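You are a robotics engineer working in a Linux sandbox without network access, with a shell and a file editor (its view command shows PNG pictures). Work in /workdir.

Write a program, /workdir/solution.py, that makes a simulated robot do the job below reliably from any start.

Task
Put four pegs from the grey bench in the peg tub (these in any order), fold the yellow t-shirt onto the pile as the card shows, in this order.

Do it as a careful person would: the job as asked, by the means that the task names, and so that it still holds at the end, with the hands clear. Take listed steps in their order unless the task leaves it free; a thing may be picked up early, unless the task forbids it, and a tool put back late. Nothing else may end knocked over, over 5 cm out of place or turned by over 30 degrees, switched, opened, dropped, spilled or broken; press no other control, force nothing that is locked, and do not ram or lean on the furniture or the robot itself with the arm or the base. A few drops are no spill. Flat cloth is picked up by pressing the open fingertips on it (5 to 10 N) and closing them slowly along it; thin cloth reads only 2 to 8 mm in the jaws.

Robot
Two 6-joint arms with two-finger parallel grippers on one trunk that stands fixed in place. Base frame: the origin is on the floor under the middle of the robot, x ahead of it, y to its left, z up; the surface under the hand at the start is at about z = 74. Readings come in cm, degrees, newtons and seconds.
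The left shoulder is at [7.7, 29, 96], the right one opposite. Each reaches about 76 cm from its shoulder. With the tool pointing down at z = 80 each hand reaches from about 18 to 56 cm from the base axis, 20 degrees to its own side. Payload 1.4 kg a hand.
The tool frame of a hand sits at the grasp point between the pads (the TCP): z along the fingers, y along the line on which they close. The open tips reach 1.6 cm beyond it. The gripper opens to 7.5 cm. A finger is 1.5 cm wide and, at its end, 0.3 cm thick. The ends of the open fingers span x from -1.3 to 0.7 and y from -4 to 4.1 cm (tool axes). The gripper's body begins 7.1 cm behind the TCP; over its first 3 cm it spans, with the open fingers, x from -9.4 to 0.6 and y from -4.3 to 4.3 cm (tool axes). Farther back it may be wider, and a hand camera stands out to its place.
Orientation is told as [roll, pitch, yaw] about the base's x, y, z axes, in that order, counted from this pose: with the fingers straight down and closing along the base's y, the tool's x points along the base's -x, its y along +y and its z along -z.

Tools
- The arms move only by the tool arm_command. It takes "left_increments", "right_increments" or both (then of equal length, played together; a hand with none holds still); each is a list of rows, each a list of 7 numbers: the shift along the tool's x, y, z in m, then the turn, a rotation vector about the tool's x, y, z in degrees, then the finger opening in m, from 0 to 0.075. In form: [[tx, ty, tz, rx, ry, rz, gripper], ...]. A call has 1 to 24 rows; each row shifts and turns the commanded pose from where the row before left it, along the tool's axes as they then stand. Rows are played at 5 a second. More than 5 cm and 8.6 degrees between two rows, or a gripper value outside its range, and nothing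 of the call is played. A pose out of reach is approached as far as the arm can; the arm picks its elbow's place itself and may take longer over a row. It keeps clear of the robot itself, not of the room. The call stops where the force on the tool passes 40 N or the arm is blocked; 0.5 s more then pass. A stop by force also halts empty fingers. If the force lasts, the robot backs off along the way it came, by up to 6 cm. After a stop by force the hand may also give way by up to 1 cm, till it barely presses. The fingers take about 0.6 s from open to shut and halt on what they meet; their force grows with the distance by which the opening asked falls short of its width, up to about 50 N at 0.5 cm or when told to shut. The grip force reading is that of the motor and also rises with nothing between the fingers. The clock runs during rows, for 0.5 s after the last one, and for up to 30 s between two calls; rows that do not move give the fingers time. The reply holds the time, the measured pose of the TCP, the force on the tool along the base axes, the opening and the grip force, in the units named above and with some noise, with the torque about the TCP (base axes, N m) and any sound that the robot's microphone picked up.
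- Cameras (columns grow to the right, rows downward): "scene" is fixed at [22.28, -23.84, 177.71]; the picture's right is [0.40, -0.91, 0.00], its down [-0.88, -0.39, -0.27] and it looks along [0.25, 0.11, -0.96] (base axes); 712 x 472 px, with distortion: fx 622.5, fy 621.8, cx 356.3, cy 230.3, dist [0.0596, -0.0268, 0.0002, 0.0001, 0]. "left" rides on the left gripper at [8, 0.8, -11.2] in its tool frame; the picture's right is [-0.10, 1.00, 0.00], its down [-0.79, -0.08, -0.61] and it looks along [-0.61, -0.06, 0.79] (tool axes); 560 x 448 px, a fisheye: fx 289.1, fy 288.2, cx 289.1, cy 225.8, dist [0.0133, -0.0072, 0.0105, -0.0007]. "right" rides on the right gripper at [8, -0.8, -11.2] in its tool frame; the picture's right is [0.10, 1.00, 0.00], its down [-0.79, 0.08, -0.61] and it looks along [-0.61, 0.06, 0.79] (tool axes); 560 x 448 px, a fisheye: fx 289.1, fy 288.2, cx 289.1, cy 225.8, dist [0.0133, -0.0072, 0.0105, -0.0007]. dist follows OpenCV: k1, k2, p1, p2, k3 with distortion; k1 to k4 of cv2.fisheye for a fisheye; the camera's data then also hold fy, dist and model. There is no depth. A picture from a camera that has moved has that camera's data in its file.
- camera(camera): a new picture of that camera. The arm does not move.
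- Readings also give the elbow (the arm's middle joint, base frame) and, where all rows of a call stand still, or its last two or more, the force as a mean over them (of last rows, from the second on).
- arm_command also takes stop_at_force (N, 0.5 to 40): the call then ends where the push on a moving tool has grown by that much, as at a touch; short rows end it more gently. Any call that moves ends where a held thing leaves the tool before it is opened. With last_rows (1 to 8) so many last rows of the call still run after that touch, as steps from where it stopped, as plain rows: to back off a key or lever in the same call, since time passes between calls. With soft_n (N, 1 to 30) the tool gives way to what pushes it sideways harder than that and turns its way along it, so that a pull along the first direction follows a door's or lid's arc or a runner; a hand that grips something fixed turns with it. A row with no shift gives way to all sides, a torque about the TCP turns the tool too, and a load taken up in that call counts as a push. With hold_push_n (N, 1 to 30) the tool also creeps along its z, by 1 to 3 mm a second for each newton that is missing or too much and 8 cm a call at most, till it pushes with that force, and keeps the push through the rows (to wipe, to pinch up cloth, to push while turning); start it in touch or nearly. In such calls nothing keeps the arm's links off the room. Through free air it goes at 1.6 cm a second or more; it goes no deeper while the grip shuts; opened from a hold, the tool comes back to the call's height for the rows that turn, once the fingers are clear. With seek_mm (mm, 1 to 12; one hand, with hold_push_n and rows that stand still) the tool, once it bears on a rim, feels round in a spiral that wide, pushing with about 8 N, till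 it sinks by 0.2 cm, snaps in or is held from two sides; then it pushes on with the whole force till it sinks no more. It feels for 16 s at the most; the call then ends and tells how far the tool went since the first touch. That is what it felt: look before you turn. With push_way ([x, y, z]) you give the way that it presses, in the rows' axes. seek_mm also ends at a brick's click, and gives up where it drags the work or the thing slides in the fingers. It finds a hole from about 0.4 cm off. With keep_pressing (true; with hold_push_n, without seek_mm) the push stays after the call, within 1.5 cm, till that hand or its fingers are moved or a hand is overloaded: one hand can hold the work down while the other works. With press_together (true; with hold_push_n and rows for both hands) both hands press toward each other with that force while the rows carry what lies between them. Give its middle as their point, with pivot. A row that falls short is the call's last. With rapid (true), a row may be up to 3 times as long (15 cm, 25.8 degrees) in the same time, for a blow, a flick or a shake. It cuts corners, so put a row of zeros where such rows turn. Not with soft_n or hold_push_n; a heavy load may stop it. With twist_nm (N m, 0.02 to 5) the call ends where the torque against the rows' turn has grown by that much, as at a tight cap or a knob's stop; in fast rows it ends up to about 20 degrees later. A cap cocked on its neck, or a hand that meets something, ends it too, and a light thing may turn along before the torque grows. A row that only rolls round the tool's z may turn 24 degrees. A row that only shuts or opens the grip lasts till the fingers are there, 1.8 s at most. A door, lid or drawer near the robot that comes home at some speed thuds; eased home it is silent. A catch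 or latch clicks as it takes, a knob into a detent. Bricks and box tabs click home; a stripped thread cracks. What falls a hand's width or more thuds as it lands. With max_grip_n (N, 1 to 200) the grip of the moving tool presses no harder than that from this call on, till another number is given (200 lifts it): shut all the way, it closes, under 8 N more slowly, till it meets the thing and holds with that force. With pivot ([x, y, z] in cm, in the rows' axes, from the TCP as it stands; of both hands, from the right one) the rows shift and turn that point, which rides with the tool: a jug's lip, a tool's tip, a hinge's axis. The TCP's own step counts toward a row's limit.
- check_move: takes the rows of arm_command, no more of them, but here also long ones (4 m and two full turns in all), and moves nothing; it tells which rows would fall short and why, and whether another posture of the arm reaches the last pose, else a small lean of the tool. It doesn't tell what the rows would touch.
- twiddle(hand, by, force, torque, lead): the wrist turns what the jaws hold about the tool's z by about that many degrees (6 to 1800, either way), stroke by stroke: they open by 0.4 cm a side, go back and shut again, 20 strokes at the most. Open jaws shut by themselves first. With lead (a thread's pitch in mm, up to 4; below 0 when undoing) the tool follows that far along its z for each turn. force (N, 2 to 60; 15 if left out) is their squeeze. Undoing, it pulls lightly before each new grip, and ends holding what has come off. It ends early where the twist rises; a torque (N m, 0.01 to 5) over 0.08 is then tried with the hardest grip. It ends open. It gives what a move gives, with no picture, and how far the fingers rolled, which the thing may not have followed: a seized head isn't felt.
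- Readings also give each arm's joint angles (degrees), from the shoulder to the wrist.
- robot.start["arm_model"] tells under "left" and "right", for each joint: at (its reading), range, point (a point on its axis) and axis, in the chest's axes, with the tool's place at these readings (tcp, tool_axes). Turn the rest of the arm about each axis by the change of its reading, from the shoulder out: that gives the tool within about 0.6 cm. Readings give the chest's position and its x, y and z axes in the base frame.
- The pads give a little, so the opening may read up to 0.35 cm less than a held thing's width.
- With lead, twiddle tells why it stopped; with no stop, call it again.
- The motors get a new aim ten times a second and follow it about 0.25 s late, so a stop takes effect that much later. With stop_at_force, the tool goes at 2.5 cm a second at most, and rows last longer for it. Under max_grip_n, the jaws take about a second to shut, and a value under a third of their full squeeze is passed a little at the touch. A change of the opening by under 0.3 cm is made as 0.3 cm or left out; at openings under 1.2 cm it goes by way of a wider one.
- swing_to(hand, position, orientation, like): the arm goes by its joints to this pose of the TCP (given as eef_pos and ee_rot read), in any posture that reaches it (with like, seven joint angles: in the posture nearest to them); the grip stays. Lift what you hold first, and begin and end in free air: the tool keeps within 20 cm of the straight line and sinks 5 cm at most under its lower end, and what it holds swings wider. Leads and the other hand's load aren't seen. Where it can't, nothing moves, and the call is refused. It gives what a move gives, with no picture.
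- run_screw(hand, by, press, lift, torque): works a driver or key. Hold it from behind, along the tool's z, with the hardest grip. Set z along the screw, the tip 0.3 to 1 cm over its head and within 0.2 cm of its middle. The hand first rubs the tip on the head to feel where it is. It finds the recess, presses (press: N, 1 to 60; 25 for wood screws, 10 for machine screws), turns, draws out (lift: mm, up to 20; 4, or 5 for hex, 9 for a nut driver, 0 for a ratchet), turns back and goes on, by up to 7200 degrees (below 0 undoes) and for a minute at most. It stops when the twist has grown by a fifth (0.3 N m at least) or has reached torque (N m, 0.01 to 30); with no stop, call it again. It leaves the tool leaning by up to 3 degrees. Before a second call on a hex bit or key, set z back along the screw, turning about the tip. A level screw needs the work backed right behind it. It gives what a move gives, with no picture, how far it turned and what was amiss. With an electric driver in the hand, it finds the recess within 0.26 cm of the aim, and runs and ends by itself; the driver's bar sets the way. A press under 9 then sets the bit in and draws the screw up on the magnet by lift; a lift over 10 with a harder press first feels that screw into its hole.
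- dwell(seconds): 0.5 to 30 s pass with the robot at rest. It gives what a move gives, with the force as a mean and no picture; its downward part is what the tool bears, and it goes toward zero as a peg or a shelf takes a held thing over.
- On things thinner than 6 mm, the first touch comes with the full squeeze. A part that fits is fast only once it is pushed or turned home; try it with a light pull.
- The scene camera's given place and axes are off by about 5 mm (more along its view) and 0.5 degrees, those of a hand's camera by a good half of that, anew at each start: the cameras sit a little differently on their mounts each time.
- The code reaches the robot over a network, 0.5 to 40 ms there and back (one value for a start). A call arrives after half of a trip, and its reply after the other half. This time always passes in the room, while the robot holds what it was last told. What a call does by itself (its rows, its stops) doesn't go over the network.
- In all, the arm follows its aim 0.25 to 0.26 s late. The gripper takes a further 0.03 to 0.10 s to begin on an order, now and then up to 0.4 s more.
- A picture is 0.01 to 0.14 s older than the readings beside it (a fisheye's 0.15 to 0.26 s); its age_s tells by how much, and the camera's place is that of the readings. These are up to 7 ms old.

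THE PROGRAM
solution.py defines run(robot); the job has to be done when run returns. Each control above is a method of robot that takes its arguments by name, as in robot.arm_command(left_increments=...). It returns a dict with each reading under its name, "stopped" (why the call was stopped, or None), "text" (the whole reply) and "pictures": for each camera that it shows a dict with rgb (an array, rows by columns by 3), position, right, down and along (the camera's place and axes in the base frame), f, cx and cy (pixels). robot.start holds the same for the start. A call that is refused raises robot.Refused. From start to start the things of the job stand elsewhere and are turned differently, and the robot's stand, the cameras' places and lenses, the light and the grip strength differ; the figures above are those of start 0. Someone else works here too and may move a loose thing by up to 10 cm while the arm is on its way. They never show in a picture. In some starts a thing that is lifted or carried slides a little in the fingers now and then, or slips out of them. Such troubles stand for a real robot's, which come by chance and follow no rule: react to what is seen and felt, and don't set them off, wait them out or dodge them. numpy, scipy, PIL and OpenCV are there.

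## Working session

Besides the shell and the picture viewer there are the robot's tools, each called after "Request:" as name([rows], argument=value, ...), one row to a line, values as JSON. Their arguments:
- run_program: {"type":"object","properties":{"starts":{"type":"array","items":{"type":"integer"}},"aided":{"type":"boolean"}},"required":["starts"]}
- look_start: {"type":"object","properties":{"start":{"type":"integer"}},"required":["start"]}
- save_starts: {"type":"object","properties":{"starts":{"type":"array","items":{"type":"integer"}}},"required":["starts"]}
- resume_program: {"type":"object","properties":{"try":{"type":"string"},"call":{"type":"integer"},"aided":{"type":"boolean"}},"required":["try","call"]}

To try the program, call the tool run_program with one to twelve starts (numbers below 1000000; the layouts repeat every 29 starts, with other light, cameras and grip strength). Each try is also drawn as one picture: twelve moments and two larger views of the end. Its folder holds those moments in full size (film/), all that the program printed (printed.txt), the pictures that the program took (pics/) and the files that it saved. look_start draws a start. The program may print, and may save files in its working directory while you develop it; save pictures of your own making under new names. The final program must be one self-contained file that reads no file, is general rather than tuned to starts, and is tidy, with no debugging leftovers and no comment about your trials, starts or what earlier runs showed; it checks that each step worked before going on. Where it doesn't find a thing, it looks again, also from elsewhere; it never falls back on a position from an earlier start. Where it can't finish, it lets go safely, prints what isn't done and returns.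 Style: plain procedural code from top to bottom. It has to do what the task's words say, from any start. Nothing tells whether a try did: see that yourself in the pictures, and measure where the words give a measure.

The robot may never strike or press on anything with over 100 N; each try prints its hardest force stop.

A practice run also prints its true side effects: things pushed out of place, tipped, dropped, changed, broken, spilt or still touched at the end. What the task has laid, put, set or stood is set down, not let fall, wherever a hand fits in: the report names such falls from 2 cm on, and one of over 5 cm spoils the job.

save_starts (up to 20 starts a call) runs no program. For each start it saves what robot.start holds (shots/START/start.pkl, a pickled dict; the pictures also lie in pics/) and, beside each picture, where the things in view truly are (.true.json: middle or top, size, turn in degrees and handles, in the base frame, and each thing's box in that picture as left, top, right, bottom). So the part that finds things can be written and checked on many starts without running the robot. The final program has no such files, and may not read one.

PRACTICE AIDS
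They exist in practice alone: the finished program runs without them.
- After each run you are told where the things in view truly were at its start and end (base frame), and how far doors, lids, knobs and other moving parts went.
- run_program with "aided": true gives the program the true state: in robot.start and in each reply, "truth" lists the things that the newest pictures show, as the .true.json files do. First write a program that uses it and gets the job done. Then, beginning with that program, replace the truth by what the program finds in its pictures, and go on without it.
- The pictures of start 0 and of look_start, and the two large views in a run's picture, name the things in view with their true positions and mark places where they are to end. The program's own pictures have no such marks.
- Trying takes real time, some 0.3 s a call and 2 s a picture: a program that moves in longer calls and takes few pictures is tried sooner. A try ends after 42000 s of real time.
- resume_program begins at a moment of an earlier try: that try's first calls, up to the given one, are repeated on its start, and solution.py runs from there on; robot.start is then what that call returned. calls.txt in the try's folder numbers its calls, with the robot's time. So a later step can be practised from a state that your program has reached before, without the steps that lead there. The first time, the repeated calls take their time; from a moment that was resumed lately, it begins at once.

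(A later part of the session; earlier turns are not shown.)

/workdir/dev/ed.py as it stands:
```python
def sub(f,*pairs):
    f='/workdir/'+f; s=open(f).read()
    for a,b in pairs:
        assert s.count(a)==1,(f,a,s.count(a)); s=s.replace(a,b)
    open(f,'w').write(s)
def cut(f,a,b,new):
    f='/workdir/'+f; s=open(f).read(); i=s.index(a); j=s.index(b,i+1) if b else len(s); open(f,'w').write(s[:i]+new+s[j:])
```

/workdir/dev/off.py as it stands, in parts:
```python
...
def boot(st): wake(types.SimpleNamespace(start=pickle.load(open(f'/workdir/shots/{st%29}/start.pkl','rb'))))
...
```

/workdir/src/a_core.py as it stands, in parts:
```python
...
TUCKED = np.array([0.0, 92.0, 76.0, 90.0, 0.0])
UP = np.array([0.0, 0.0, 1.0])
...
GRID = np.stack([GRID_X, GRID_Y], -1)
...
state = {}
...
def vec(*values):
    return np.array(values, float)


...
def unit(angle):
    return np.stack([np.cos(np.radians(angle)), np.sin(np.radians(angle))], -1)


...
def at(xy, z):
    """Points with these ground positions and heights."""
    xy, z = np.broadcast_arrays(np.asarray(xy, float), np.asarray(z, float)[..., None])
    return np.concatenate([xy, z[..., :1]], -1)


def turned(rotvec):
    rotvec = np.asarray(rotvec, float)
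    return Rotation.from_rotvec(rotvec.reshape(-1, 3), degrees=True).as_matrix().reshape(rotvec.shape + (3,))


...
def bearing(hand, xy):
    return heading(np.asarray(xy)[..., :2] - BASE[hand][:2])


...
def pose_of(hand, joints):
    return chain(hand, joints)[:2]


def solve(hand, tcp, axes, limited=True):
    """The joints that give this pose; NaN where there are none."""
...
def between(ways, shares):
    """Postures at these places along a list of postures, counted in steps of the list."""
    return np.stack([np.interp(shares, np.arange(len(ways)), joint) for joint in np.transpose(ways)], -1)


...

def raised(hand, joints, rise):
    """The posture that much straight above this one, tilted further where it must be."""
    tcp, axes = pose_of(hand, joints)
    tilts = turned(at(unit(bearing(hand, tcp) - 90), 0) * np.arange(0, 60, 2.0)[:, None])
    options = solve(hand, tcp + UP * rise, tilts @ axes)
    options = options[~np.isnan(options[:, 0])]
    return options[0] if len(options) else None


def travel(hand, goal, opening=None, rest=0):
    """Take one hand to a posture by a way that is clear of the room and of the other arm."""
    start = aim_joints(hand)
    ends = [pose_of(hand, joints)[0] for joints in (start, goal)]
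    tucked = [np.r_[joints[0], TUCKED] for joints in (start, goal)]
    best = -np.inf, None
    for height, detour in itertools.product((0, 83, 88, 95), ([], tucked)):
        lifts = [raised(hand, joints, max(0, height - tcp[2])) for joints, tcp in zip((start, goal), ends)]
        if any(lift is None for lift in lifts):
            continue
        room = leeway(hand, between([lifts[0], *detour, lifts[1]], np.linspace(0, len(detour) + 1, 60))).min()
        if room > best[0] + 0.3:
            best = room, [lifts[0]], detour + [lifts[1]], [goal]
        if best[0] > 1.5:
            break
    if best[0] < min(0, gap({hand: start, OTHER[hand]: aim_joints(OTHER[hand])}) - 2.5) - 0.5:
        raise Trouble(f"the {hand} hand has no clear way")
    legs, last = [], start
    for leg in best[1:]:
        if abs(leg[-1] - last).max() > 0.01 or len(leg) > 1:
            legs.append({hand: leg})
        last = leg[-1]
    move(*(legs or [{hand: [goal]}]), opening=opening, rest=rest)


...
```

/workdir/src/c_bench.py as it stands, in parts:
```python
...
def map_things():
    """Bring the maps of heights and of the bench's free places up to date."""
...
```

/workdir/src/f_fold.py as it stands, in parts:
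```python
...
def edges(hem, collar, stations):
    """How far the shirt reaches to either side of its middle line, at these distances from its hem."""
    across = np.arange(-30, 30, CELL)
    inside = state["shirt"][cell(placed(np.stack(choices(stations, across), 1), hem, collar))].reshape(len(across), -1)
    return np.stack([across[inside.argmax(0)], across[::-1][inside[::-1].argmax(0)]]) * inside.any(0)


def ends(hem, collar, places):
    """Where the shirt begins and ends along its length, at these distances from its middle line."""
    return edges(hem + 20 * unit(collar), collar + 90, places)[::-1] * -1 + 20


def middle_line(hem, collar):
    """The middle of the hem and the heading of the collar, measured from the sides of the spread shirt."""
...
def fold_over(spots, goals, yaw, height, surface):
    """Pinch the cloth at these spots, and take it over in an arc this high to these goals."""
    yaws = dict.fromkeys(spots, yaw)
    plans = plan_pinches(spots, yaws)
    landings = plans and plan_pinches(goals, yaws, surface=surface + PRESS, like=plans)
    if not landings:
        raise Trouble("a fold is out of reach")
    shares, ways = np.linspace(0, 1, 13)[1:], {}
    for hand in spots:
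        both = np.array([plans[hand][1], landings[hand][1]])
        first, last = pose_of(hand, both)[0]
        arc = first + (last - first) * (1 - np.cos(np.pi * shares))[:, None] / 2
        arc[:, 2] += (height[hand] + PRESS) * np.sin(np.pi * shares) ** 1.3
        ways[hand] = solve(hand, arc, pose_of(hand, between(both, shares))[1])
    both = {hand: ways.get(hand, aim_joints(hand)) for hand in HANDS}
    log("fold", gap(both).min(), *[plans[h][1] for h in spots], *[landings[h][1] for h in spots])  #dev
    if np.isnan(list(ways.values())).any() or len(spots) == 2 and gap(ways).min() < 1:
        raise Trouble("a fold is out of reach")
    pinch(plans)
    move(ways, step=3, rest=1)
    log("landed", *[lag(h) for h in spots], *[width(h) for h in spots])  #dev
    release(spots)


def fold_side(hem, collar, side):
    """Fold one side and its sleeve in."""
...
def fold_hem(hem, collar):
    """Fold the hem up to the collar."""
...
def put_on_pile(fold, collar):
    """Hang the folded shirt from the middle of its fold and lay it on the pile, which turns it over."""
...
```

```bash
cd /workdir && cat src/e_cloth.py
```

```text
# ---------------------------------------------------------------- handling cloth

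def see_shirt(z=BENCH + 0.4):
    """Look till the whole shirt has been seen; keep its top view and give its colours."""
    views, targets = [], [GRID[state["shirt"]].mean(0)]
    ground = (depth(state["bench"]) > -1.5) | (depth(closed(state["bench"], 15)) > 0) & (state["card"] < 5)
    for attempt in range(5):
        stands = ((110, 0, 0), (102, 0, 0), (102, 50, 0), (102, -50, 0))
        views += itertools.islice(views_of(nearest_hand(targets[-1]), targets[-1], stands), 1)
        found = []
        if views:
            colours, quality = mosaic(views, z)
            found = patches(closed(coloured(colours, "yellow") & ground & (quality > 0), 0.4), 60)
        if not found:
            views += sweep("left", (5, -40)) + sweep("right", (-50, -5, 40))
            continue
        unseen = [GRID[patch].mean(0) for patch in patches(rim_of(found[0], 0, 1.5) & ground & (quality < 0.22), 0.5)]
        unseen = [place for place in unseen if norm(place - targets).min() > 4]
        if not unseen:
            break
        targets.append(unseen[0])
    if not found:
        raise Trouble("the shirt is not on the bench")
    printed = (depth(found[0]) > -4) & ground & (colours[..., 2] - colours[..., 0] > 0.3) & (state["obstacles"] > 2)
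    state["shirt"] = opened(ndimage.binary_fill_holes(found[0] | closed(printed | found[0], 0.6)), 0.4)
    state["shirt"] = patches(state["shirt"], 0)[0]
    keep(colours)  #dev
    return colours


def corners_of(mask):
    """The convex corners of a mask: their places, the headings that lead into them, and their angles."""
    edge = ndimage.gaussian_filter1d(outline(mask), 1.5, axis=0, mode="wrap")
    before, after = (np.roll(edge, shift, 0) - edge for shift in (10, -10))
    angle = abs(wrap(heading(before) - heading(after)))
    angle[~mask[cell(edge + (before + after) / 2)]] = 180
    sharp = (angle == ndimage.minimum_filter1d(angle, 25, mode="wrap")) & (angle < 140)
    return edge[sharp], heading(before + after)[sharp], angle[sharp]


def pinch_options(hand, spot, yaw, fussy, surface, like):
    """Costs and postures (over and on the cloth) of the pinches with level fingertips at a spot, the cheapest first.

    They close across about this yaw, or are turned about like the given posture.
    """
    turn, lean = choices(np.arange(-180, 180, 10), np.arange(-45, 53, 3))
    axes = tool(yaw + turn, lean)
    tcp = at(spot - 1.6 * axes[:, :2, 2], surface + tip_drop(axes, PINCH))
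    ways = np.stack([solve(hand, tcp + height * UP, axes) for height in (3.5, -PRESS)], 1)
    cost = 0.05 * abs(ways[:, 1, 5]) + 0.5 * abs(lean) + 0.5 * np.clip(35 - ways[:, 0, 2], 0, None)
    if like is None:
        cost += fussy * abs(wrap(turn, 180))
    else:
        cost += 1.5 * abs(wrap(yaw + turn - heading(pose_of(hand, like)[1][:, 1]) + 90))
    able = np.flatnonzero(headroom(hand, ways).min(1) > -0.5)
    order = able[np.argsort(cost[able])]
    return cost[order], ways[order]


def plan_pinches(spots, yaws, fussy=0.3, surface=BENCH, like=None):
    """Postures of the best pinches for these hands at their spots; None if there are none."""
    options = {hand: pinch_options(hand, spots[hand], yaws[hand], fussy, surface, like and like[hand][1])
               for hand in spots}
    if not all(len(costs) for costs, _ in options.values()):
        return None
    if len(spots) == 1:
        return {hand: ways[0] for hand, (_, ways) in options.items()}
    costs = options["left"][0][:, None] + options["right"][0]
    order = np.argsort(costs, None)[:12000]
    for some in np.array_split(order, len(order) // 600 + 1):
        ways = {hand: options[hand][1][k] for hand, k in zip(HANDS, np.unravel_index(some, costs.shape))}
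        apart = gap(ways).min(1) > 3
        if apart.any():
            return {hand: ways[hand][apart.argmax()] for hand in HANDS}


def shifted(hand, shift):
    tcp, axes = pose_of(hand, aim_joints(hand))
    return solve(hand, tcp + shift, axes, limited=False)


def pinch(plans, opening=PINCH):
    """Press the open fingertips on the cloth and close them, harder and again where they come up empty."""
    for hand in sorted(plans, key=lambda hand: abs(aim_point(hand)[1])):
        travel(hand, plans[hand][0], opening=opening)
    empty = list(plans)
    for attempt in range(3):
        move({hand: [plans[hand][1]] for hand in empty}, step=2, rest=1)
        for _ in range(3):
            off = {hand: lag(hand)[2] - PRESS - 0.3 * attempt for hand in empty}
            log("press", *[lag(hand) for hand in empty])  #dev
            if max(map(abs, off.values())) < 0.35:
                break
            move({hand: [shifted(hand, UP * np.clip(off[hand], -0.7, 0.7))] for hand in empty}, rest=1)
        grip(empty, 0)
        log("shut", *[round(width(hand), 2) for hand in plans])  #dev
        empty = [hand for hand in plans if not holds(hand)]
        if not empty:
            return
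        move({hand: [plans[hand][0]] for hand in empty}, opening=opening + 0.7 * (attempt + 1))
    raise Trouble("the cloth could not be pinched")


def holds(hand):
    return width(hand) > 0.1 and state["opening"][hand] == 0


def release(hands, opening=PINCH):
    grip(hands, opening, rest=1)
    rise(hands, 6)


def let_go():
    """Lower what the hands hold onto the bench, open them and lift them clear."""
    for hand in HANDS:
        try:
            if holds(hand):
                spots = GRID[::8, ::8][state["free"][::8, ::8] > 8]
                spots = spots[np.argsort(norm(spots - aim_point(hand)[:2]))[:150]]
                ways = postures(hand, at(spots, BENCH + 2.6), bearing(hand, spots))
                ways = ways[gap({hand: ways, OTHER[hand]: aim_joints(OTHER[hand])}) > 0]
                if len(ways):
                    move({hand: ways[:1]}, step=3.5)
                release([hand])
            elif aim_point(hand)[2] < BENCH + 8:
                release([hand], max(width(hand), 2.5))
        except Trouble:
            continue


def yaw_of(hand):
    """The yaw of a hand, as postures takes it."""
    joints = aim_joints(hand)
    tcp, axes = pose_of(hand, joints)
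    facing = bearing(hand, tcp)
    tilt = np.degrees(np.arctan2(axes[:2, 2] @ unit(facing), -axes[2, 2]))
    return heading(axes[:, 1] @ tool(facing, tilt) @ DOWN) + facing - 90


def carry(paths, yaws, step=4.6, rest=0):
    """Take the hands along these lists of points, in step, turning them evenly to these yaws."""
    ways = {}
    for hand, path in paths.items():
        facing = bearing(hand, path)
        first = wrap(yaw_of(hand) - bearing(hand, aim_point(hand)))
        rolls = np.linspace(first, np.clip(wrap(yaws[hand] - facing[-1]), -105, 105), len(path) + 1)[1:]
        ways[hand] = postures(hand, path, facing + rolls)
        for share, margin in ((1, -0.7), (0.5, -0.7), (0, -0.7), (0, -2)):
            others = postures(hand, path, facing + rolls * share, margin)
            ways[hand] = np.where(np.isnan(ways[hand]), others, ways[hand])
    both = {hand: ways.get(hand, aim_joints(hand)) for hand in HANDS}
    if gap(both).min() < -1:
        log("carry", gap(both), *[np.c_[paths[h], ways[h]] for h in paths])  #dev
        raise Trouble("the hands cannot take the cloth that way")
    move(ways, step=step, rest=rest)
    if not all(map(holds, paths)):
        raise Trouble("the cloth slipped")


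def strain(hand, points):
    """How hard it is for a hand to work at these places on the bench: zero where it is easy."""
    far = norm(points - BASE[hand][:2])
    near_robot = np.clip(25 - points[..., 0], 0, None) * (abs(points[..., 1]) < 60)
    return 0.1 * np.clip(far - 56, 0, None) ** 2 + 3 * np.clip(far - 67, 0, None) + 0.3 * near_robot ** 2


def short_of(room, margin):
    return np.clip(margin - room, 0, None)


def sampled(headings, count=6000):
    """Places on the bench, spread evenly, each with one of these headings."""
    draw = np.random.default_rng(0)
    places = GRID[(state["free_of_tub"] > 1) & (norm(GRID) < 85)]
    return places[draw.integers(len(places), size=count)], draw.choice(headings, count)


def lay_path(end, trail, run, height):
    """Points from this high and this far toward the trailing heading down to the end of a lay."""
    shares = np.linspace(1, 0, 7)
    return at(end[..., None, :] + (run * unit(trail))[..., None, :] * shares[:, None], BENCH + 2.3 + height * shares)


def best_lay(paths, cost):
    """Of the lays with these paths for the hands, the index of the cheapest that the arms can follow."""
    order = np.argsort(cost)
    for some in np.array_split(order[:1200], 8):
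        ways = {hand: postures(hand, paths[hand][some], bearing(hand, paths[hand][some])) for hand in paths}
        able = np.all([~np.isnan(way).any((1, 2)) for way in ways.values()], 0)
        if len(ways) == 2:
            able &= gap(ways).min(1) > 2
        if able.any():
            return some[able.argmax()]
    raise Trouble("there is no room to lay the shirt out")


def hold_points(middles, trail, span):
    """Where the left and the right hand are, this far apart across the trailing heading, round these middles."""
    across = at(unit(90 + wrap(trail, 180)), 0)[..., None, :] * span / 2
    return {"left": middles + across, "right": middles - across}


def lift_to(points, yaws):
    """Lift the cloth, upward first and then over, till the hands are at these points."""
    shares = np.linspace(0, 1, 7)[1:, None] ** vec(1.6, 1.6, 0.9)
    carry({hand: aim_point(hand) + (points[hand] - aim_point(hand)) * shares for hand in points}, yaws)


def stretch():
    """Draw the hands apart till the cloth between them is taut; give the span that it has."""
    for _ in range(16):
        across = aim_point("left") - aim_point("right")
        way = across / norm(across)
        held_back = (lag("right") - lag("left")) @ way
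        log("span", norm(across), held_back)  #dev
        if held_back > 1.7 or norm(across) > 56:
            break
        carry({hand: (aim_point(hand) + way * side)[None] for hand, side in zip(HANDS, (1.5, -1.5))},
              {hand: yaw_of(hand) for hand in HANDS}, rest=1)
    return norm(across) - held_back - 0.5


# ---------------------------------------------------------------- spreading the shirt

def lay_by_one(corner, inward):
    """Hang the shirt from one corner and lay it down as a strip that both hands can reach."""
    spot = corner + 2.5 * unit(inward)
    park("left")
    plans = {hand: plan_pinch(hand, spot, inward, fussy=0.2) for hand in HANDS}
    hand = min(HANDS, key=lambda hand: plans[hand][0])
    if np.isinf(plans[hand][0]):
        log("corner", spot, state["card"][cell(spot)])  #dev
        raise Trouble("that corner is out of reach")
    end, trail = sampled(np.arange(-180, 180, 5.0))
    strip = placed(np.stack(choices(np.linspace(0, 48, 7), (-5, 5)), 1), end, trail)
    tips = strip[:, 0], strip[:, -1]
    cost = short_of(state["free"][cell(strip)], 5).sum(1) + 0.03 * abs(wrap(trail - 90, 180))
    cost += np.minimum(strain("left", tips[0]) + strain("right", tips[1]), strain("right", tips[0]) + strain("left", tips[1]))
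    cost -= 0.05 * np.minimum(state["free"][cell(strip)].min(1), 15)
    paths = lay_path(end, trail, 52, 53)
    best = best_lay({hand: paths}, cost)
    log("lay one", hand, spot, end[best], trail[best], cost[best])  #dev
    park(OTHER[hand])
    pinch({hand: plans[hand][1]})
    lift_to({hand: paths[best, 0]}, {hand: bearing(hand, paths[best, 0])})
    carry({hand: paths[best, 1:]}, {hand: bearing(hand, end[best])})
    release([hand])
    state["shirt"] = norm(GRID - strip[best].mean(0)) < 5
    return end[best][None]


def plan_lay(span):
    """Paths for both hands that lay out what hangs between them, with all of it left within reach."""
    end, trail = sampled(np.r_[-60:61:5.0, 120:241:5.0])
    sheet = np.stack(choices(np.linspace(0, 35, 5), np.linspace(-1, 1, 5)), 1)
    sheet[:, 1] *= np.interp(sheet[:, 0], (0, 35), (span / 2 + 2, 17))
    sheet = placed(sheet, end, trail)
    cost = short_of(state["free"][cell(sheet)], 3.5).sum(1) + 0.02 * abs(wrap(trail, 180))
    for middles, width_there in ((end, span), (end + 33 * unit(trail), 24)):
        for hand, points in hold_points(at(middles, 0)[:, None], trail, width_there).items():
            cost += strain(hand, points[:, 0, :2])
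    paths = hold_points(lay_path(end, trail, 38, 39), trail, span)
    best = best_lay(paths, cost)
    log("lay two", span, end[best], trail[best], cost[best])  #dev
    return {hand: paths[hand][best] for hand in HANDS}, trail[best]


def plan_pair(spots, yaws):
    """Pinches for the left and the right hand at these two places, in that order; None if they cannot be made."""
    plans = {hand: plan_pinch(hand, spot, yaw, fussy=0.3) for hand, spot, yaw in zip(HANDS, spots, yaws)}
    ways = {hand: plans[hand][1] for hand in HANDS}
    if all(np.isfinite(plan[0]) for plan in plans.values()) and gap(ways).min() > 1:
        return ways


def lay_by_two(plans, span):
    """Hang the shirt from two pinches about this far apart, draw it taut and lay it out; give where they were let go."""
    paths, trail = plan_lay(max(span, 40))
    hang = hold_points((paths["left"][:1] + paths["right"][:1]) / 2, trail, span - 3)
    pinch(plans)
    yaws = dict.fromkeys(HANDS, wrap(trail, 180))
    lift_to({hand: hang[hand][0] for hand in HANDS}, yaws)
    paths, trail = plan_lay(stretch())
    carry(paths, dict.fromkeys(HANDS, wrap(trail, 180)))
    release(HANDS)
    ends = np.array([paths[hand][-1, :2] for hand in HANDS])
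    state["shirt"] = norm(GRID - ends.mean(0) - 15 * unit(trail)) < 5
    return ends


def plan_spread():
    """Where to spread the shirt for folding: the middle of its hem and the heading of its collar."""
    hem, collar = sampled(np.arange(110, 251, 2.5), 30000)
    body = placed(np.stack(choices(np.linspace(0, 36, 5), (-15.5, 0, 15.5)), 1), hem, collar)
    sleeves = placed(np.array([[27, 20], [35, 23], [27, -20], [35, -23]]), hem, collar)
    neck = placed(np.array([[LENGTH, 9], [LENGTH, -9]]), hem, collar)
    cost = 3 * short_of(state["free_of_tub"][cell(np.concatenate([body, sleeves], 1))], 2).sum(1)
    cost += 0.6 * short_of(state["free_of_tub"][cell(neck)], 1.5).sum(1) + 0.02 * abs(collar - 180)
    cost += 0.3 * short_of(state["obstacles"][cell(np.concatenate([body, sleeves], 1))], 6).sum(1)
    work = np.concatenate([sleeves, placed(np.array([[2, 0], [2, 13], [2, -13], [40, 0]]), hem, collar)], 1)
    cost += 0.5 * np.minimum(strain("left", work), strain("right", work)).sum(1)
    paths = hold_points(lay_path(hem + 1.5 * unit(collar), collar, LENGTH, LENGTH), collar, HEM_SPAN)
    cost += sum(0.3 * strain(hand, paths[hand][:, -1, :2]) + 3 * short_of(paths[hand][:, 0, 0], 19) for hand in HANDS)
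    best = best_lay(paths, cost)
    log("spread at", hem[best], collar[best], cost[best])  #dev
    return hem[best], collar[best]


def find_hem():
    """The two corners of the hem and the heading from it toward the collar, if the hem lies open."""
    places, _, _ = corners_of(state["shirt"])
    inside = depth(state["shirt"])
    best = 0, None
    for first, second in itertools.permutations(places, 2):
        span, middle, collar = norm(second - first), (first + second) / 2, heading(second - first) + 90
        if BREADTH - 4.5 < span < BREADTH + 3:
            edge = np.stack(choices(0, np.linspace(-0.5, 0.5, 13) * span), 1)
            sides = [np.stack(choices(np.arange(2, 15, 2), side * span / 2), 1) for side in (-1, 1)]
            edge, *sides = (abs(inside[cell(placed(line, middle, collar))]) for line in (edge, *sides))
            filled = inside[cell(middle + 9 * unit(collar))] > 6
            score = 4 - edge.max() - min(side.mean() for side in sides) - 0.4 * max(side.mean() for side in sides)
            if filled and score > best[0]:
                best = score, (np.array([first, second]), collar)
    log("hem", best[0])  #dev
    return best[1]


def shows_print(colours, middle, collar):
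    """Whether the print shows on the chest of a shirt with its hem here."""
    along, across = ((GRID - middle) @ unit(collar + turn) for turn in (0, 90))
    chest = (along > 15) & (along < 30) & (abs(across) < 8) & (depth(state["shirt"]) > 0.3)
    return (chest & (colours[..., 2] > colours[..., 0])).sum() * CELL ** 2 > 4


def hem_spots(corners, collar):
    along = (corners[::-1] - corners) / norm(corners[1] - corners[0])
    return corners + along * (PINCH / 2 + 0.8) + 1.5 * unit(collar)


def turn_hem(plans):
    """Lay the hem down pointing away from the robot, so that the hands can change corners; give the new pinches."""
    end, trail = sampled(np.r_[70:91:5.0, -90:-69:5.0])
    sheet = placed(np.stack(choices(np.linspace(-2, 26, 5), (-16, 0, 16)), 1), end, trail)
    across = at(unit(trail + 90), 0)[:, None] * HEM_SPAN / 2 * np.random.default_rng(1).choice((-1, 1), (len(end), 1, 1))
    middles = lay_path(end, trail, 22, LENGTH)
    paths = {"left": middles + across, "right": middles - across}
    cost = short_of(state["free"][cell(sheet)], 3).sum(1) + 0.2 * abs(across[:, 0, 1])
    cost += sum(strain(hand, path[:, -1, :2]) for hand in HANDS for path in paths.values())
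    best = best_lay(paths, cost)
    log("turn hem", end[best], trail[best], across[best, 0], cost[best])  #dev
    pinch(plans)
    turn = wrap(heading(across[best, 0]) - 90)
    lift_to({hand: paths[hand][best, 0] for hand in HANDS}, dict.fromkeys(HANDS, turn))
    carry({hand: paths[hand][best, 1:] for hand in HANDS}, dict.fromkeys(HANDS, turn))
    release(HANDS)
    state["shirt"] = norm(GRID - end[best] - 5 * unit(trail[best])) < 5
    see_shirt()
    places = corners_of(state["shirt"])[0]
    corners = np.array([places[norm(places - end[best] - side * across[best, 0, :2] * 1.3).argmin()] for side in (-1, 1)])
    return plan_pair(hem_spots(corners, trail[best]), (-turn, -turn))


def lay_by_hem(corners, collar, face_up):
    """Take the shirt by the corners of its hem and spread it face down at the place for folding."""
    corners = corners if face_up else corners[::-1]
    turn = wrap(heading(corners[0] - corners[1]) - 90)
    log("by hem", face_up, turn)  #dev
    plans = plan_pair(hem_spots(corners, collar), (turn, turn)) if abs(turn) < 100 else None
    if plans is None:
        plans = plan_pair(hem_spots(corners[::-1], collar), (turn + 180, turn + 180))
        plans = plans and turn_hem(plans)
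    if plans is None:
        raise Trouble("the hem's corners are out of reach")
    hem, collar = state["spread"]
    middles = lay_path(hem + 1.5 * unit(collar), collar, LENGTH, LENGTH)
    yaws = dict.fromkeys(HANDS, collar - 180)
    pinch(plans)
    lift_to({hand: path[0] for hand, path in hold_points(middles, collar, HEM_SPAN - 5).items()}, yaws)
    span = stretch()
    carry(hold_points(middles, collar, span), yaws, step=3.5)
    release(HANDS)
    state["shirt"] = norm(GRID - hem - 20 * unit(collar)) < 5


def next_pair(held, clean):
    """Pinches at the two corners that should open the shirt further, their span, and which of them is a new one."""
    places, inward, _ = corners_of(state["shirt"])
    pairs = []
    for new, old in itertools.permutations(range(len(places)), 2):
        span = norm(places[new] - places[old])
        kept = norm(held - places[old])
        if len(held) == 2:
            score = abs((places[new] - held[0]) @ unit(heading(held[1] - held[0]) + 90)) + 0.2 * span
            score -= 2 * (kept - 4 * clean).clip(-4, None).min()
        else:
            score = span
        if span > 15:
            pairs.append((score, new, old, span))
    for _, new, old, span in sorted(pairs, reverse=True)[:6]:
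        order = sorted((new, old), key=lambda k: -places[k, 1])
        plans = plan_pair(places[order] + 2.3 * unit(inward[order]), inward[order])
        if plans:
            was_clean = clean[norm(held - places[old]).argmin()]
            return plans, span - 4, np.array([len(held) - 1.0 or 0.5 if k == new else was_clean for k in order])


def spread_shirt():
    """Open the shirt, corner by corner, till it lies flat and face down."""
    held, clean = None, None
    state["heap"] = 0
    map_things()
    for attempt in range(12):
        colours = see_shirt()
        hem = find_hem()
        try:
            if hem:
                lay_by_hem(*hem, shows_print(colours, hem[0].mean(0), hem[1]))
                colours = see_shirt()
                hem = find_hem()
                if hem and not shows_print(colours, hem[0].mean(0), hem[1]):
                    return
                held = None
                continue
            pair = None if held is None else next_pair(held, clean)
            if pair:
                held, clean = lay_by_two(*pair[:2]), pair[2]
            else:
                places, inward, angles = corners_of(state["shirt"])
                awkward = np.minimum(strain("left", places), strain("right", places))
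                k = (angles + 5 * awkward + 60 * np.random.default_rng(attempt).random(len(angles)) * (attempt > 0)).argmin()
                held, clean = lay_by_one(places[k], inward[k]), np.zeros(1)
        except Trouble as trouble:
            log("trouble", trouble)  #dev
            held = None
            let_go()
    raise Trouble("the shirt could not be spread")
```

```bash
cd /workdir && for f in dev/mk.sh dev/hooks.py dev/hooks2.py dev/y1.py dev/t21.py dev/off.py dev/x2.py dev/fake.py dev/ed.py dev/tops.py dev/cl.py; do echo "=== $f"; cat $f; done; ls runs
```

```text
=== dev/mk.sh
#!/bin/bash
# mk.sh [extra dev files...] : src/*.py + hooks + extras -> solution.py
cd /workdir; cat src/*.py dev/hooks.py $(for e in "$@"; do echo dev/$e.py; done) > solution.py; python3 -c "import ast;ast.parse(open('solution.py').read())"; date
=== dev/hooks.py


import time, pickle, zlib, traceback
T0 = time.time()
CALLS = [0]
LIMIT = 4500


def log(*a):
    with open('log.txt', 'a') as f:
        print(f"{CALLS[0]}:{state['reply'].get('time', 0):.0f}/{time.time()-T0:.0f}", *[str(np.round(x, 1).tolist()).replace(', ', ',') if isinstance(x, (np.ndarray, np.floating, float)) else x for x in a], file=f)


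def true(name):
    return [t for t in state.get('truth') or state['reply'].get('truth') or [] if t['name'] == name]


def keep(colours):
    state['kept'] = n = state.get('kept', 0) + 1
    t = (true('yellow t-shirt') or [{}])[0]
    log('seen', n, 'area', int(state['shirt'].sum() * CELL ** 2), t.get('lies_open'), t.get('top_z'))
    with open(f'top{n:02d}.pkl', 'wb') as f:
        f.write(zlib.compress(pickle.dumps((np.clip(np.exp(colours) * 130, 0, 255).astype(np.uint8), state['shirt'], t, CALLS[0]))))


def checkpoint(name):
    log('checkpoint', name)
    with open(f'ck_{name}.pkl', 'wb') as f:
        f.write(zlib.compress(pickle.dumps({k: (v.astype(np.float16) if k == 'card' else v) for k, v in state.items() if k not in ('robot', 'reply', 'views', 'heights', 'free', 'free_of_tub', 'obstacles')})))


class Counted:
    def __init__(s, robot): s.r = robot; s.start = robot.start; s.Refused = robot.Refused
    def __getattr__(s, name):
        def call(**k):
            CALLS[0] += 1
            if time.time() - T0 > LIMIT: raise TimeoutError
            return getattr(s.r, name)(**k)
        return call
=== dev/hooks2.py


def restore(robot, path):
    wake(Counted(robot))
    saved = pickle.loads(zlib.decompress(open(path, 'rb').read()))
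    state.update({k: v for k, v in saved.items() if k not in ('aim', 'opening', 'kept', 'truth')}); state['card'] = state['card'].astype(float); state['heap'] = 0
    map_things()
    row = lambda h: [[0, 0, -0.01, 0, 0, 0, round(state['opening'][h] / 100, 4) * (width(h) > 1.2)]] * 2
    state['reply'] = state['robot'].arm_command(left_increments=row('left'), right_increments=row('right'), stop_at_force=0.5)
    log('resync', state['reply']['stopped'])
    state['aim'] = {hand: read_pose(hand) for hand in HANDS}
    state['opening'] = {h: min(width(h), 7.5) * (width(h) > 1.2) for h in HANDS}
    log('lag', lag('left'), lag('right'))


def keep_views():
    state['robot'].camera(camera='scene')
    state['robot'].camera(camera='right')
=== dev/y1.py


def run(robot):
    restore(robot, '/workdir/runs/016_start12/ck_pegs.pkl')
    try:
        state["shirt"] = norm(GRID - (45, 8)) < 5
        see_shirt()
        hem, collar = middle_line(vec(66, 8), 180); log('line', hem, collar)
        for side in (1, -1):
            fold_side(hem, collar, side)
            see_shirt(); log('edges', edges(hem, collar, np.arange(2, 40, 6.)))
            checkpoint(f'side{side}')
        fold_hem(hem, collar)
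        see_shirt(BENCH + 1); log('edges', edges(hem, collar, np.arange(22, 44, 3.)), ends(hem, collar, np.arange(-8, 9, 4.)))
        checkpoint('hem')
        put_on_pile(hem + ends(hem, collar, np.arange(-4, 5.))[0].mean() * unit(collar), collar)
        state["shirt"] = norm(GRID - state["pile"][:2]) < 5
        see_shirt(state["pile_top"] + 1)
    except Exception:
        log(traceback.format_exc())
    pickle.dump(state.get("views"), open("views.pkl", "wb"))
=== dev/t21.py
from off import *
import zlib
boot(12); state.update(pickle.loads(zlib.decompress(open('runs/016_start12/ck_pegs.pkl','rb').read()))); state['card']=state['card'].astype(float); state['heap']=0; map_things()
state['shirt']=pickle.loads(zlib.decompress(open('runs/016_start12/top08.pkl','rb').read()))[1]
hem,collar=middle_line(vec(66,8),180); print(hem,collar,edges(hem,collar,np.arange(2,44,4.)),ends(hem,collar,np.arange(-12,13,4.)),state['pile'])
def pinch(plans,opening=0):
    for h in plans: state['aim'][h]=pose_of(h,plans[h][1]-state['offsets'][h])
def move(*legs,**k):
    for h,w in legs[-1].items(): state['aim'][h]=pose_of(h,w[-1]-state['offsets'][h]); print('  move',h,np.round(w[0]),np.round(w[-1]),abs(np.diff(w,axis=0)).max().round() if len(w)>1 else '')
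def release(*a): pass
def keep_views(): pass
def holds(h): return 1
def park(h): state['aim'][h]=pose_of(h,np.r_[60,TUCKED])
fold_side(hem,collar,1); fold_side(hem,collar,-1)
al,ac=[(GRID-hem)@unit(collar+t) for t in (0,90)]; state['shirt']=(al>0)&(al<43)&(abs(ac)<9)
fold_hem(hem,collar)
for ROLL_SIDE in (1,-1): put_on_pile(hem+21.5*unit(collar),collar)
=== dev/off.py
"""offline access to src/*"""
import sys,glob,pickle,time,types; sys.path.insert(0,'/workdir/dev')
import util
for f in sorted(glob.glob('/workdir/src/*.py')): exec(compile(open(f).read(),f,'exec'))
QUIET=[0]
def log(*a):
    if not QUIET[0]: print(*[np.round(x, 1).tolist() if isinstance(x, (np.ndarray, np.floating, float)) else x for x in a])
def boot(st): wake(types.SimpleNamespace(start=pickle.load(open(f'/workdir/shots/{st%29}/start.pkl','rb'))))
def views10(st):
    import an10
    boot(st); V,pegs=an10.load(st); out=[]
    for h,tag,cam,rj,aj,oj in V:
        if tag=='quick': continue
        place,frame=state['mount'][h]; axes=frame_of(cam)@frame.T
        out.append(dict(cam,hand=h,tag=tag,motors=solve(h,cam['position']-axes@place,axes,limited=False),hidden=SHUT_FINGERS,other=oj))
    return out,pegs
def show(colours): return np.clip(np.exp(colours)*130,0,255).astype(np.uint8)
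def px(xy):
    r,c=cell(np.asarray(xy,float)[...,:2]); return np.stack([c,r],-1).astype(np.int32)
def save(ims,n,name='s',scale=1):
    im=util.grid(ims,n)
    if scale!=1: im=cv2.resize(im,None,fx=scale,fy=scale,interpolation=cv2.INTER_AREA)
    cv2.imwrite(f'/workdir/tmp/{name}.png',im[...,::-1])
import zlib,os,re
def load_run(run,st):
    """views of a run with pictures, state offsets set from log"""
    d=f'/workdir/runs/{run}_start{st}'; boot(st)
    V=pickle.load(open(d+'/views.pkl','rb')); F=sorted((f for f in glob.glob(d+'/pics/*.png') if not os.path.basename(f).startswith('000')),key=lambda f:int(os.path.basename(f).split('_')[0]))
    assert len(V)==len(F),(len(V),len(F))
    import json
    for h in HANDS:
        p=json.load(open(d+f'/pics/000_{h}.json')); p={k:np.array(v) if isinstance(v,list) else v for k,v in p.items()}
    F=[f for v,f in zip(V,F) if v]; V=[v for v in V if v]
    for v,f in zip(V,F): v['rgb']=cv2.imread(f)[...,::-1].copy(); v['call']=int(os.path.basename(f).split('_')[0])-1
    m=re.search(r'(\d+):.*calibrated \d+ \S+ (\[.*?\]) (\[.*?\])',open(d+'/log.txt').read())
    if m:
        x=np.array(eval(m[2])).reshape(2,9)
        for h,e in zip(HANDS,x): state['offsets'][h],state['skew'][h]=e[:6],e[6:]
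        state['pile_top']=eval(m[3])[2]; state['cal_call']=int(m[1])
    for h in HANDS:
        S=[v for v in V[:14] if v['hand']==h]
        if S: learn_tint(S)
    return V
=== dev/x2.py


def run(robot):
    wake(Counted(robot))
    try:
        views = get_to_know()
        state["home"] = state["tub"]
        log("tub", state["tub"], "pile", state["pile"], state["pile_top"])
        stow_pegs(views)
        state["spread"] = plan_spread()
        area = np.zeros(GRID_X.shape, np.uint8)
        rows, columns = cell(placed(np.array([[-2, 17], [LENGTH, 28], [LENGTH, -28], [-2, -17]]), *state["spread"]))
        clear_tub_from(cv2.fillPoly(area, [np.stack([columns, rows], 1)], 1) > 0)
        checkpoint("pegs")
        if STAGE > 0:
            spread_shirt()
            checkpoint("flat")
        else:
            put_tub_back()
    except Exception:
        log(traceback.format_exc())
    log("creep", *[c for c in state["creep"] if c > 0.025], len(state["creep"]))
    pickle.dump(state.get("views"), open("views.pkl", "wb"))
=== dev/fake.py
"""Dry run of solution.py against a kinematic stand-in with a painted bench, to catch coding errors."""
import sys,os,pickle,importlib.util,numpy as np,cv2
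sys.path.insert(0,'/workdir/dev')
import util
from scipy.spatial.transform import Rotation as Rot
spec=importlib.util.spec_from_file_location('sol','/workdir/solution.py'); S=importlib.util.module_from_spec(spec); spec.loader.exec_module(S)
D=np.diag([-1.,1,-1]); G=S.GRID
HALF=[(0,15.5),(27,15.5),(26,19),(34,24),(41,15.5),(44,5),(42,0)]; TEE=np.array(HALF+[(a,-b) for a,b in HALF[-2::-1]],float)
def poly(im,P,col):
    r,c=S.cell(P); cv2.fillPoly(im,[np.stack([c,r],1)],col)
def rect(a,b): return np.array([[a,b],[a,-b],[-a,-b],[-a,b]])/2
class Fake:
    class Refused(Exception): pass
    def __init__(s,i):
        s.start=pickle.load(open(f'/workdir/shots/{i}/start.pkl','rb')); T=util.truth(i); s.start['truth']=T; s.r=dict(s.start); s.t=0
        s.P={h:[np.array(s.r[h+'_eef_pos']),Rot.from_euler('xyz',s.r[h+'_ee_rot'],degrees=True).as_matrix()@D] for h in S.HANDS}
        s.mount={h:((s.start['pictures'][h]['position']-p)@R,R.T@S.frame_of(s.start['pictures'][h])) for h,(p,R) in s.P.items()}
        s.bench,s.card,s.pile,c=pickle.load(open(f'/workdir/tmp/map{i}.pkl','rb'))
        s.pegs=[[np.array(t['centre'][:2]),t['yaw']] for t in T if t['name']=='peg']; s.tub=np.array([t for t in T if t['name']=='peg tub'][0]['centre'][:2])
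        s.shirt=S.placed(np.array([[10,2],[4,10],[-8,8],[-10,-5],[2,-11.]]),c,0); s.held={}; s.n=0; s.print=None
        p=s.start['pictures']['left']; u,v=np.meshgrid(np.arange(560),np.arange(448)); s.rays={}
        for h in S.HANDS:
            p=s.start['pictures'][h]; a=(u-p['cx'])/p['f']; b=(v-p['cy'])/p['fy']; d=np.hypot(a,b)+1e-9; t=d.copy()
            for _ in range(4): t=d/np.polyval([*p['dist'][::-1],1],t*t)
            s.rays[h]=np.stack([np.sin(t)*a/d,np.sin(t)*b/d,np.cos(t)],-1)
    def reply(s):
        for h,(p,R) in s.P.items():
            q=p.copy(); q[2]=max(q[2],(77.5 if S.norm(p[:2]-s.pile[0])<10 else 74)+S.tip_drop(R,3.5))
            if len(s.held)==2:
                d=p-s.P[S.OTHER[h]][0]; q-=d/S.norm(d)*max(0,S.norm(d)-s.span)*0.4
            s.r[h+'_eef_pos']=list(map(float,q.round(2))); s.r[h+'_ee_rot']=list(map(float,Rot.from_matrix(R@D).as_euler('xyz',degrees=True)))
        s.r['time']=round(s.t,1); s.r['text']=''; s.r['stopped']=None; return dict(s.r)
    def arm_command(s,**k):
        let=[]
        for h in S.HANDS:
            rows=k.get(h+'_increments')
            if rows is None: continue
            assert 1<=len(rows)<=24; m=3 if k.get('rapid') else 1
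            for r in rows:
                assert np.linalg.norm(r[:3])<=0.05*m and np.linalg.norm(r[3:6])<=8.6*m and 0<=r[6]<=0.075,r
                p,R=s.P[h]; s.P[h]=[p+R@np.array(r[:3])*100,R@Rot.from_rotvec(r[3:6],degrees=True).as_matrix()]
            p=s.P[h][0]; n=len(rows)
            if r[6]==0 and h not in s.held and p[2]<78.5 and s.r[h+'_width']>0:
                near=[k for k,g in enumerate(s.pegs) if S.norm(g[0]-p[:2])<3]
                if near: s.pegs.pop(near[0]); s.held[h]=('peg',1.6)
                elif S.norm(s.tub-p[:2])<7: s.held[h]=('tub',.3,s.tub-p[:2])
                else: s.held[h]=('cloth',.3); s.span=25 if s.n>=3 else 44
            if r[6]>0 and h in s.held:
                what=s.held.pop(h)
                if what[0]=='tub': s.tub=p[:2]+what[2]
                if what[0]=='cloth': let.append(p[:2])
            s.r[h+'_width']=s.held[h][1] if h in s.held else r[6]*100
            if len(rows)>5: s.way=s.P[h][0][:2]-s.last if hasattr(s,'last') else np.array([1.,0]); s.last=s.P[h][0][:2]
        if let and s.n<9:
            s.n+=1; m=np.mean(let,0); a=S.heading(-s.way); s.print=None
            if len(let)==2: a=S.heading(let[0]-let[1])+90; a+=180*(S.unit(a)@s.way>0)
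            s.shirt=S.placed({1:np.array([[-2,0],[20,6],[46,0],[20,-6.]]),2:np.array([[-2,23],[30,5],[-2,-23.]]),3:np.array([[-2,23],[4,15.5],[34,15.5],[34,-15.5],[4,-15.5],[-2,-23.]])}.get(s.n,TEE-(1.5,0)),m,a)
            if s.n==3 and int(sys.argv[1])%2: s.print=S.placed(rect(3,10)+(11,0),m,a)
            if s.n>3 and abs(S.unit(a)[0])<.5: s.shirt=S.placed(rect(22,31)+(9.5,0),m,a)
        s.t+=n*0.2+0.5; return s.reply()
    def camera(s,camera):
        h=camera; p,R=s.P[h]; pos=p+R@s.mount[h][0]; F=R@s.mount[h][1]; w=s.rays[h]@F.T; out=None
        for z in (74,75,76.2,77.5):
            im=np.zeros(G.shape[:2]+(3,),np.uint8)
            if z==74:
                im[:]=(130,105,90); im[s.bench]=125; im[s.card>0]=215; poly(im,s.shirt,(190,150,50))
                if s.print is not None: poly(im,s.print,(70,90,150))
            if z==75:
                for c,a in s.pegs: poly(im,S.placed(rect(7.4,1.6),c,a),(190,155,120))
            if z==76.2: im[S.norm(G-s.tub)<5.6]=(160,35,30)
            if z==77.5: poly(im,S.placed(rect(22,18),*s.pile[:2]),(60,115,90)); poly(im,S.placed(rect(6,6)-(4,0),*s.pile[:2]),(200,200,200))
            P=pos+w*((z-pos[2])/np.minimum(w[...,2],-1e-3))[...,None]
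            v=cv2.remap(im,((75-P[...,1])*4).astype(np.float32),((100-P[...,0])*4).astype(np.float32),cv2.INTER_NEAREST)
            out=v if out is None else np.where(v.any(-1)[...,None],v,out)
        return {'pictures':{h:dict(s.start['pictures'][h],rgb=out,position=pos,right=F[:,0],down=F[:,1],along=F[:,2])},'truth':s.start['truth']}
    def dwell(s,seconds): s.t+=seconds; return s.reply()
if __name__=='__main__':
    i=sys.argv[1]; os.makedirs(f'/workdir/tmp/f{i}',exist_ok=True); os.chdir(f'/workdir/tmp/f{i}'); open('log.txt','w')
    f=Fake(int(i)); S.run(f); print(i,round(f.t))
=== dev/ed.py
def sub(f,*pairs):
    f='/workdir/'+f; s=open(f).read()
    for a,b in pairs:
        assert s.count(a)==1,(f,a,s.count(a)); s=s.replace(a,b)
    open(f,'w').write(s)
def cut(f,a,b,new):
    f='/workdir/'+f; s=open(f).read(); i=s.index(a); j=s.index(b,i+1) if b else len(s); open(f,'w').write(s[:i]+new+s[j:])
=== dev/tops.py
"""tops.py run starts... : contact sheet of kept top views"""
from off import *
run=sys.argv[1]; rows=[]; N=int(os.environ.get('N',10)); S=float(os.environ.get('S',.5)); F=int(os.environ.get('F',0))
for st in sys.argv[2:]:
    ims=[]
    for f in sorted(glob.glob(f'runs/{run}_start{st}/top*.pkl'))[F:F+N]:
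        im,m,t,call=pickle.loads(zlib.decompress(open(f,'rb').read())); im=im.copy()
        im[abs(depth(m))<.2]=(0,255,255)
        if t.get('own_corners'):
            for c,p in zip('HHSSN',t['own_corners']+[t['neck']]): cv2.putText(im,c,tuple((px(p)+(-7,7)).tolist()),0,.75,(255,0,0),2)
        im=im[80:350,150:450].copy(); cv2.putText(im,f'{st}/{f[-6:-4]}:{call}',(2,22),0,.8,(255,255,255),2); ims.append(cv2.resize(im,None,fx=S,fy=S,interpolation=cv2.INTER_AREA))
    rows+=ims+[np.zeros((int(round(270*S)),int(300*S),3),np.uint8)]*(N-len(ims))
save(rows,N)
=== dev/cl.py
"""compact cloth log: cl.py run starts"""
import sys,re
for st in sys.argv[2:]:
    t=open(f'/workdir/runs/{sys.argv[1]}_start{st}/log.txt').read().split('checkpoint pegs')[-1]; out=f'== {st}'
    for l in t.split('\n'):
        m=re.match(r'(\d+):\d+/(\d+) (.*)',l)
        if not m:
            if 'Error' in l or 'Trouble:' in l: out+=' '+l[-70:]
            continue
        s=m[3]
        if s.startswith('seen'): out+=f'\n{s.split()[1]}@{m[1]}/{m[2]} a{s.split()[3]}'
        elif not re.match('press|span|creep|STOP|lay two 40 |hem 0|Traceback|pile|carry',s): out+=' | '+re.sub(r'(\.\d)\d+',r'\1',s)[:75]
    print(out)
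003_start28
004_start14
005_start14
006_start13
006_start14
006_start2
006_start8
007_start0
007_start12
007_start13
007_start14
007_start15
007_start18
007_start2
007_start24
007_start25
007_start26
007_start6
007_start8
008_start0
008_start10
008_start12
008_start13
008_start14
008_start15
008_start18
008_start2
008_start24
008_start25
008_start26
008_start8
010_start0
010_start1
010_start12
010_start16
010_start2
010_start21
010_start27
010_start28
010_start3
010_start4
010_start5
010_start9
011_start0
011_start1
011_start12
011_start13
011_start2
011_start21
011_start28
011_start3
011_start4
011_start5
011_start6
011_start8
012_start0
012_start2
012_start21
012_start3
012_start6
012_start9
013_start6
014_start3
015_start5
016_start0
016_start1
016_start12
016_start13
016_start2
016_start21
016_start28
016_start3
016_start5
016_start6
016_start8
016_start9
017_start0
017_start1
017_start2
017_start3
018_start0
018_start1
```

```bash
cd /workdir && cat > dev/t21.py <<'EOF'
import off
from off import *
import zlib
boot(12); state.update(pickle.loads(zlib.decompress(open('runs/016_start12/ck_pegs.pkl','rb').read()))); state['card']=state['card'].astype(float); state['heap']=0; map_things()
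state['shirt']=pickle.loads(zlib.decompress(open('runs/016_start12/top08.pkl','rb').read()))[1]
hem,collar=middle_line(vec(66,8),180); print(hem,collar,edges(hem,collar,np.arange(2,44,4.)),ends(hem,collar,np.arange(-12,13,4.)),state['pile'])
def pinch(plans,opening=0):
    for h in plans: state['aim'][h]=pose_of(h,plans[h][1]-state['offsets'][h])
def move(*legs,**k):
    for h,w in legs[-1].items(): state['aim'][h]=pose_of(h,w[-1]-state['offsets'][h]); print('  move',h,np.round(w[0]),np.round(w[-1]),abs(np.diff(w,axis=0)).max().round() if len(w)>1 else '')
def release(*a): pass
def keep_views(): pass
def holds(h): return 1
def park(h): state['aim'][h]=pose_of(h,np.r_[60,TUCKED])
for f in (pinch,move,release,keep_views,holds,park): setattr(off,f.__name__,f)
fold_side(hem,collar,1); fold_side(hem,collar,-1)
al,ac=[(GRID-hem)@unit(collar+t) for t in (0,90)]; state['shirt']=(al>0)&(al<43)&(abs(ac)<9)
fold_hem(hem,collar)
for off.ROLL_SIDE in (1,-1):
    try: put_on_pile(hem+21.5*unit(collar),collar)
    except Exception as e: print('ERR',repr(e))
EOF
cd /workdir && PYTHONPATH=dev python3 dev/t21.py; N=4 F=6 S=1 python3 dev/tops.py 016 12
```

```text
Traceback (most recent call last):
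  File "/workdir/dev/t21.py", line 1, in <module>
    import off
  File "/workdir/dev/off.py", line 3, in <module>
    import util
  File "/workdir/dev/util.py", line 1, in <module>
    import cv2, numpy as np, pickle, json
ModuleNotFoundError: No module named 'cv2'
```

View /workdir/tmp/s.png

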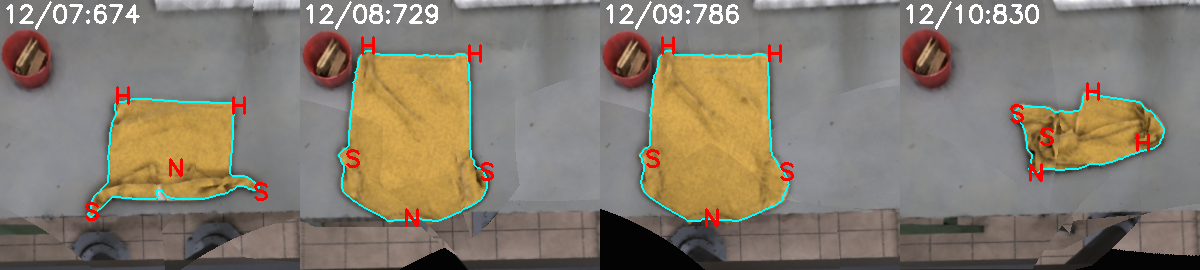

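```bash
cd /workdir && python3 dev/t21.py
```

```text
[66.25095724  9.26721743] 177.4221240293043 [[-13.75 -14.   -14.5  -14.5  -15.   -15.   -17.25 -16.   -16.25 -11.25
   -0.  ]
 [ 13.75  14.25  14.5   14.75  14.75  15.    16.25  19.5   19.    14.
    0.  ]] [[-0.5   0.25  0.25  0.    0.    0.   -0.75]
 [37.5  39.75 41.5  41.   40.75 41.   39.  ]] [ 57.75       -56.66763306  -2.20259857  20.73485565  17.19644928]
side 1 [14.0, 19.0] [[62.2, -3.0], [31.5, -6.6]] [[62.4, 2.3], [32.2, 8.7]]
fold 2.2 [25.4, 65.2, 65.0, 7.8, 88.7, -1.5] [-68.6, 48.1, 98.6, 27.9, 69.7, 105.0] [30.1, 76.1, 38.6, 26.3, 91.7, 2.1] [-47.4, 28.9, 124.9, 24.9, 87.3, 115.2]
  move right [25. 65. 64.  9. 89. -1.] [30. 76. 39. 26. 92.  2.] 3.0
  move left [-68.  46.  98.  31.  71. 105.] [-47.  29. 125.  25.  87. 115.] 4.0
landed [-31.0, -15.2, 20.9] [-4.6, 35.4, 21.1] 7.5 7.5
side -1 [13.7, 16.1] [[63.3, 21.5], [32.9, 25.3]] [[63.1, 16.9], [32.5, 15.8]]
fold 2.9 [-14.4, 55.9, 89.8, -12.1, 65.8, -21.3] [67.7, 60.7, 80.3, -10.2, 105.6, 13.1] [-15.2, 72.3, 41.3, 43.2, 75.8, -29.7] [63.3, 45.4, 110.6, -25.8, 102.3, 10.2]
  move left [-14.  55.  88.  -8.  67. -22.] [-15.  72.  41.  43.  76. -30.] 6.0
  move right [ 68.  59.  81.  -9. 106.  13.] [ 63.  45. 111. -26. 102.  10.] 4.0
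landed [-34.9, 27.4, 21.0] [-1.1, -28.2, 21.0] 7.5 7.5
hem fold [-7.8, 7.9] [[64.6, 17.2], [63.9, 1.5]] [[27.6, 18.8], [26.9, 3.2]]
fold -99.0 [-12.3, 74.9, 38.8, 39.3, 90.1, 0.2] [27.0, 73.6, 49.5, 12.4, 82.7, -7.4] [-21.7, 59.7, 85.9, 73.1, 95.7, -7.1] [57.6, 38.6, 103.5, 26.2, 92.1, 9.9]Traceback (most recent call last):
  File "/workdir/dev/t21.py", line 18, in <module>
    fold_hem(hem,collar)
    ~~~~~~~~^^^^^^^^^^^^
  File "/workdir/src/f_fold.py", line 67, in fold_hem
    fold_over(dict(zip(HANDS, spots)), dict(zip(HANDS, goals)), collar, dict.fromkeys(HANDS, 14), BENCH + 0.9)
    ~~~~~~~~~^^^^^^^^^^^^^^^^^^^^^^^^^^^^^^^^^^^^^^^^^^^^^^^^^^^^^^^^^^^^^^^^^^^^^^^^^^^^^^^^^^^^^^^^^^^^^^^^^
  File "/workdir/src/f_fold.py", line 41, in fold_over
    raise Trouble("a fold is out of reach")
off.Trouble: a fold is out of reach
```

```bash
cd /workdir && python3 - <<'EOF'
import sys; sys.path.insert(0,'dev')
from ed import *
cut('src/a_core.py','def raised(hand, joints, rise):','def travel(','''def tilted(hand, tcp, axes):
    """The joints for these poses, with the tool tilted outward as far as it must be; NaN where that does not help."""
    tilts = turned(at(unit(bearing(hand, tcp) - 90), 0)[..., None, :] * np.arange(0, 60, 2.0)[:, None])
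    options = solve(hand, tcp[..., None, :], tilts @ axes[..., None, :, :])
    first = np.isnan(options[..., 0]).argmin(-1)
    return np.take_along_axis(options, first[..., None, None], -2)[..., 0, :]


def raised(hand, joints, rise):
    """The posture that much straight above this one; None if there is none."""
    tcp, axes = pose_of(hand, joints)
    joints = tilted(hand, tcp + UP * rise, axes)
    return None if np.isnan(joints[0]) else joints


''')
sub('src/f_fold.py',("ways[hand] = solve(hand, arc, pose_of(hand, between(both, shares))[1])","ways[hand] = tilted(hand, arc, pose_of(hand, between(both, shares))[1])"))
EOF
python3 dev/t21.py | tail -n +12
```

```text
fold 2.9 [-14.4, 55.9, 89.8, -12.1, 65.8, -21.3] [67.7, 60.7, 80.3, -10.2, 105.6, 13.1] [-15.2, 72.3, 41.3, 43.2, 75.8, -29.7] [63.3, 45.4, 110.6, -25.8, 102.3, 10.2]
  move left [-14.  55.  88.  -8.  67. -22.] [-15.  72.  41.  43.  76. -30.] 6.0
  move right [ 68.  59.  81.  -9. 106.  13.] [ 63.  45. 111. -26. 102.  10.] 4.0
landed [-34.9, 27.4, 21.0] [-1.1, -28.2, 21.0] 7.5 7.5
hem fold [-7.8, 7.9] [[64.6, 17.2], [63.9, 1.5]] [[27.6, 18.8], [26.9, 3.2]]
fold 0.2 [-12.3, 74.9, 38.8, 39.3, 90.1, 0.2] [27.0, 73.6, 49.5, 12.4, 82.7, -7.4] [-21.7, 59.7, 85.9, 73.1, 95.7, -7.1] [57.6, 38.6, 103.5, 26.2, 92.1, 9.9]Traceback (most recent call last):
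  File "/workdir/dev/t21.py", line 18, in <module>
    fold_hem(hem,collar)
    ~~~~~~~~^^^^^^^^^^^^
  File "/workdir/src/f_fold.py", line 67, in fold_hem
    fold_over(dict(zip(HANDS, spots)), dict(zip(HANDS, goals)), collar, dict.fromkeys(HANDS, 14), BENCH + 0.9)
    ~~~~~~~~~^^^^^^^^^^^^^^^^^^^^^^^^^^^^^^^^^^^^^^^^^^^^^^^^^^^^^^^^^^^^^^^^^^^^^^^^^^^^^^^^^^^^^^^^^^^^^^^^^
  File "/workdir/src/f_fold.py", line 41, in fold_over
    raise Trouble("a fold is out of reach")
off.Trouble: a fold is out of reach
```

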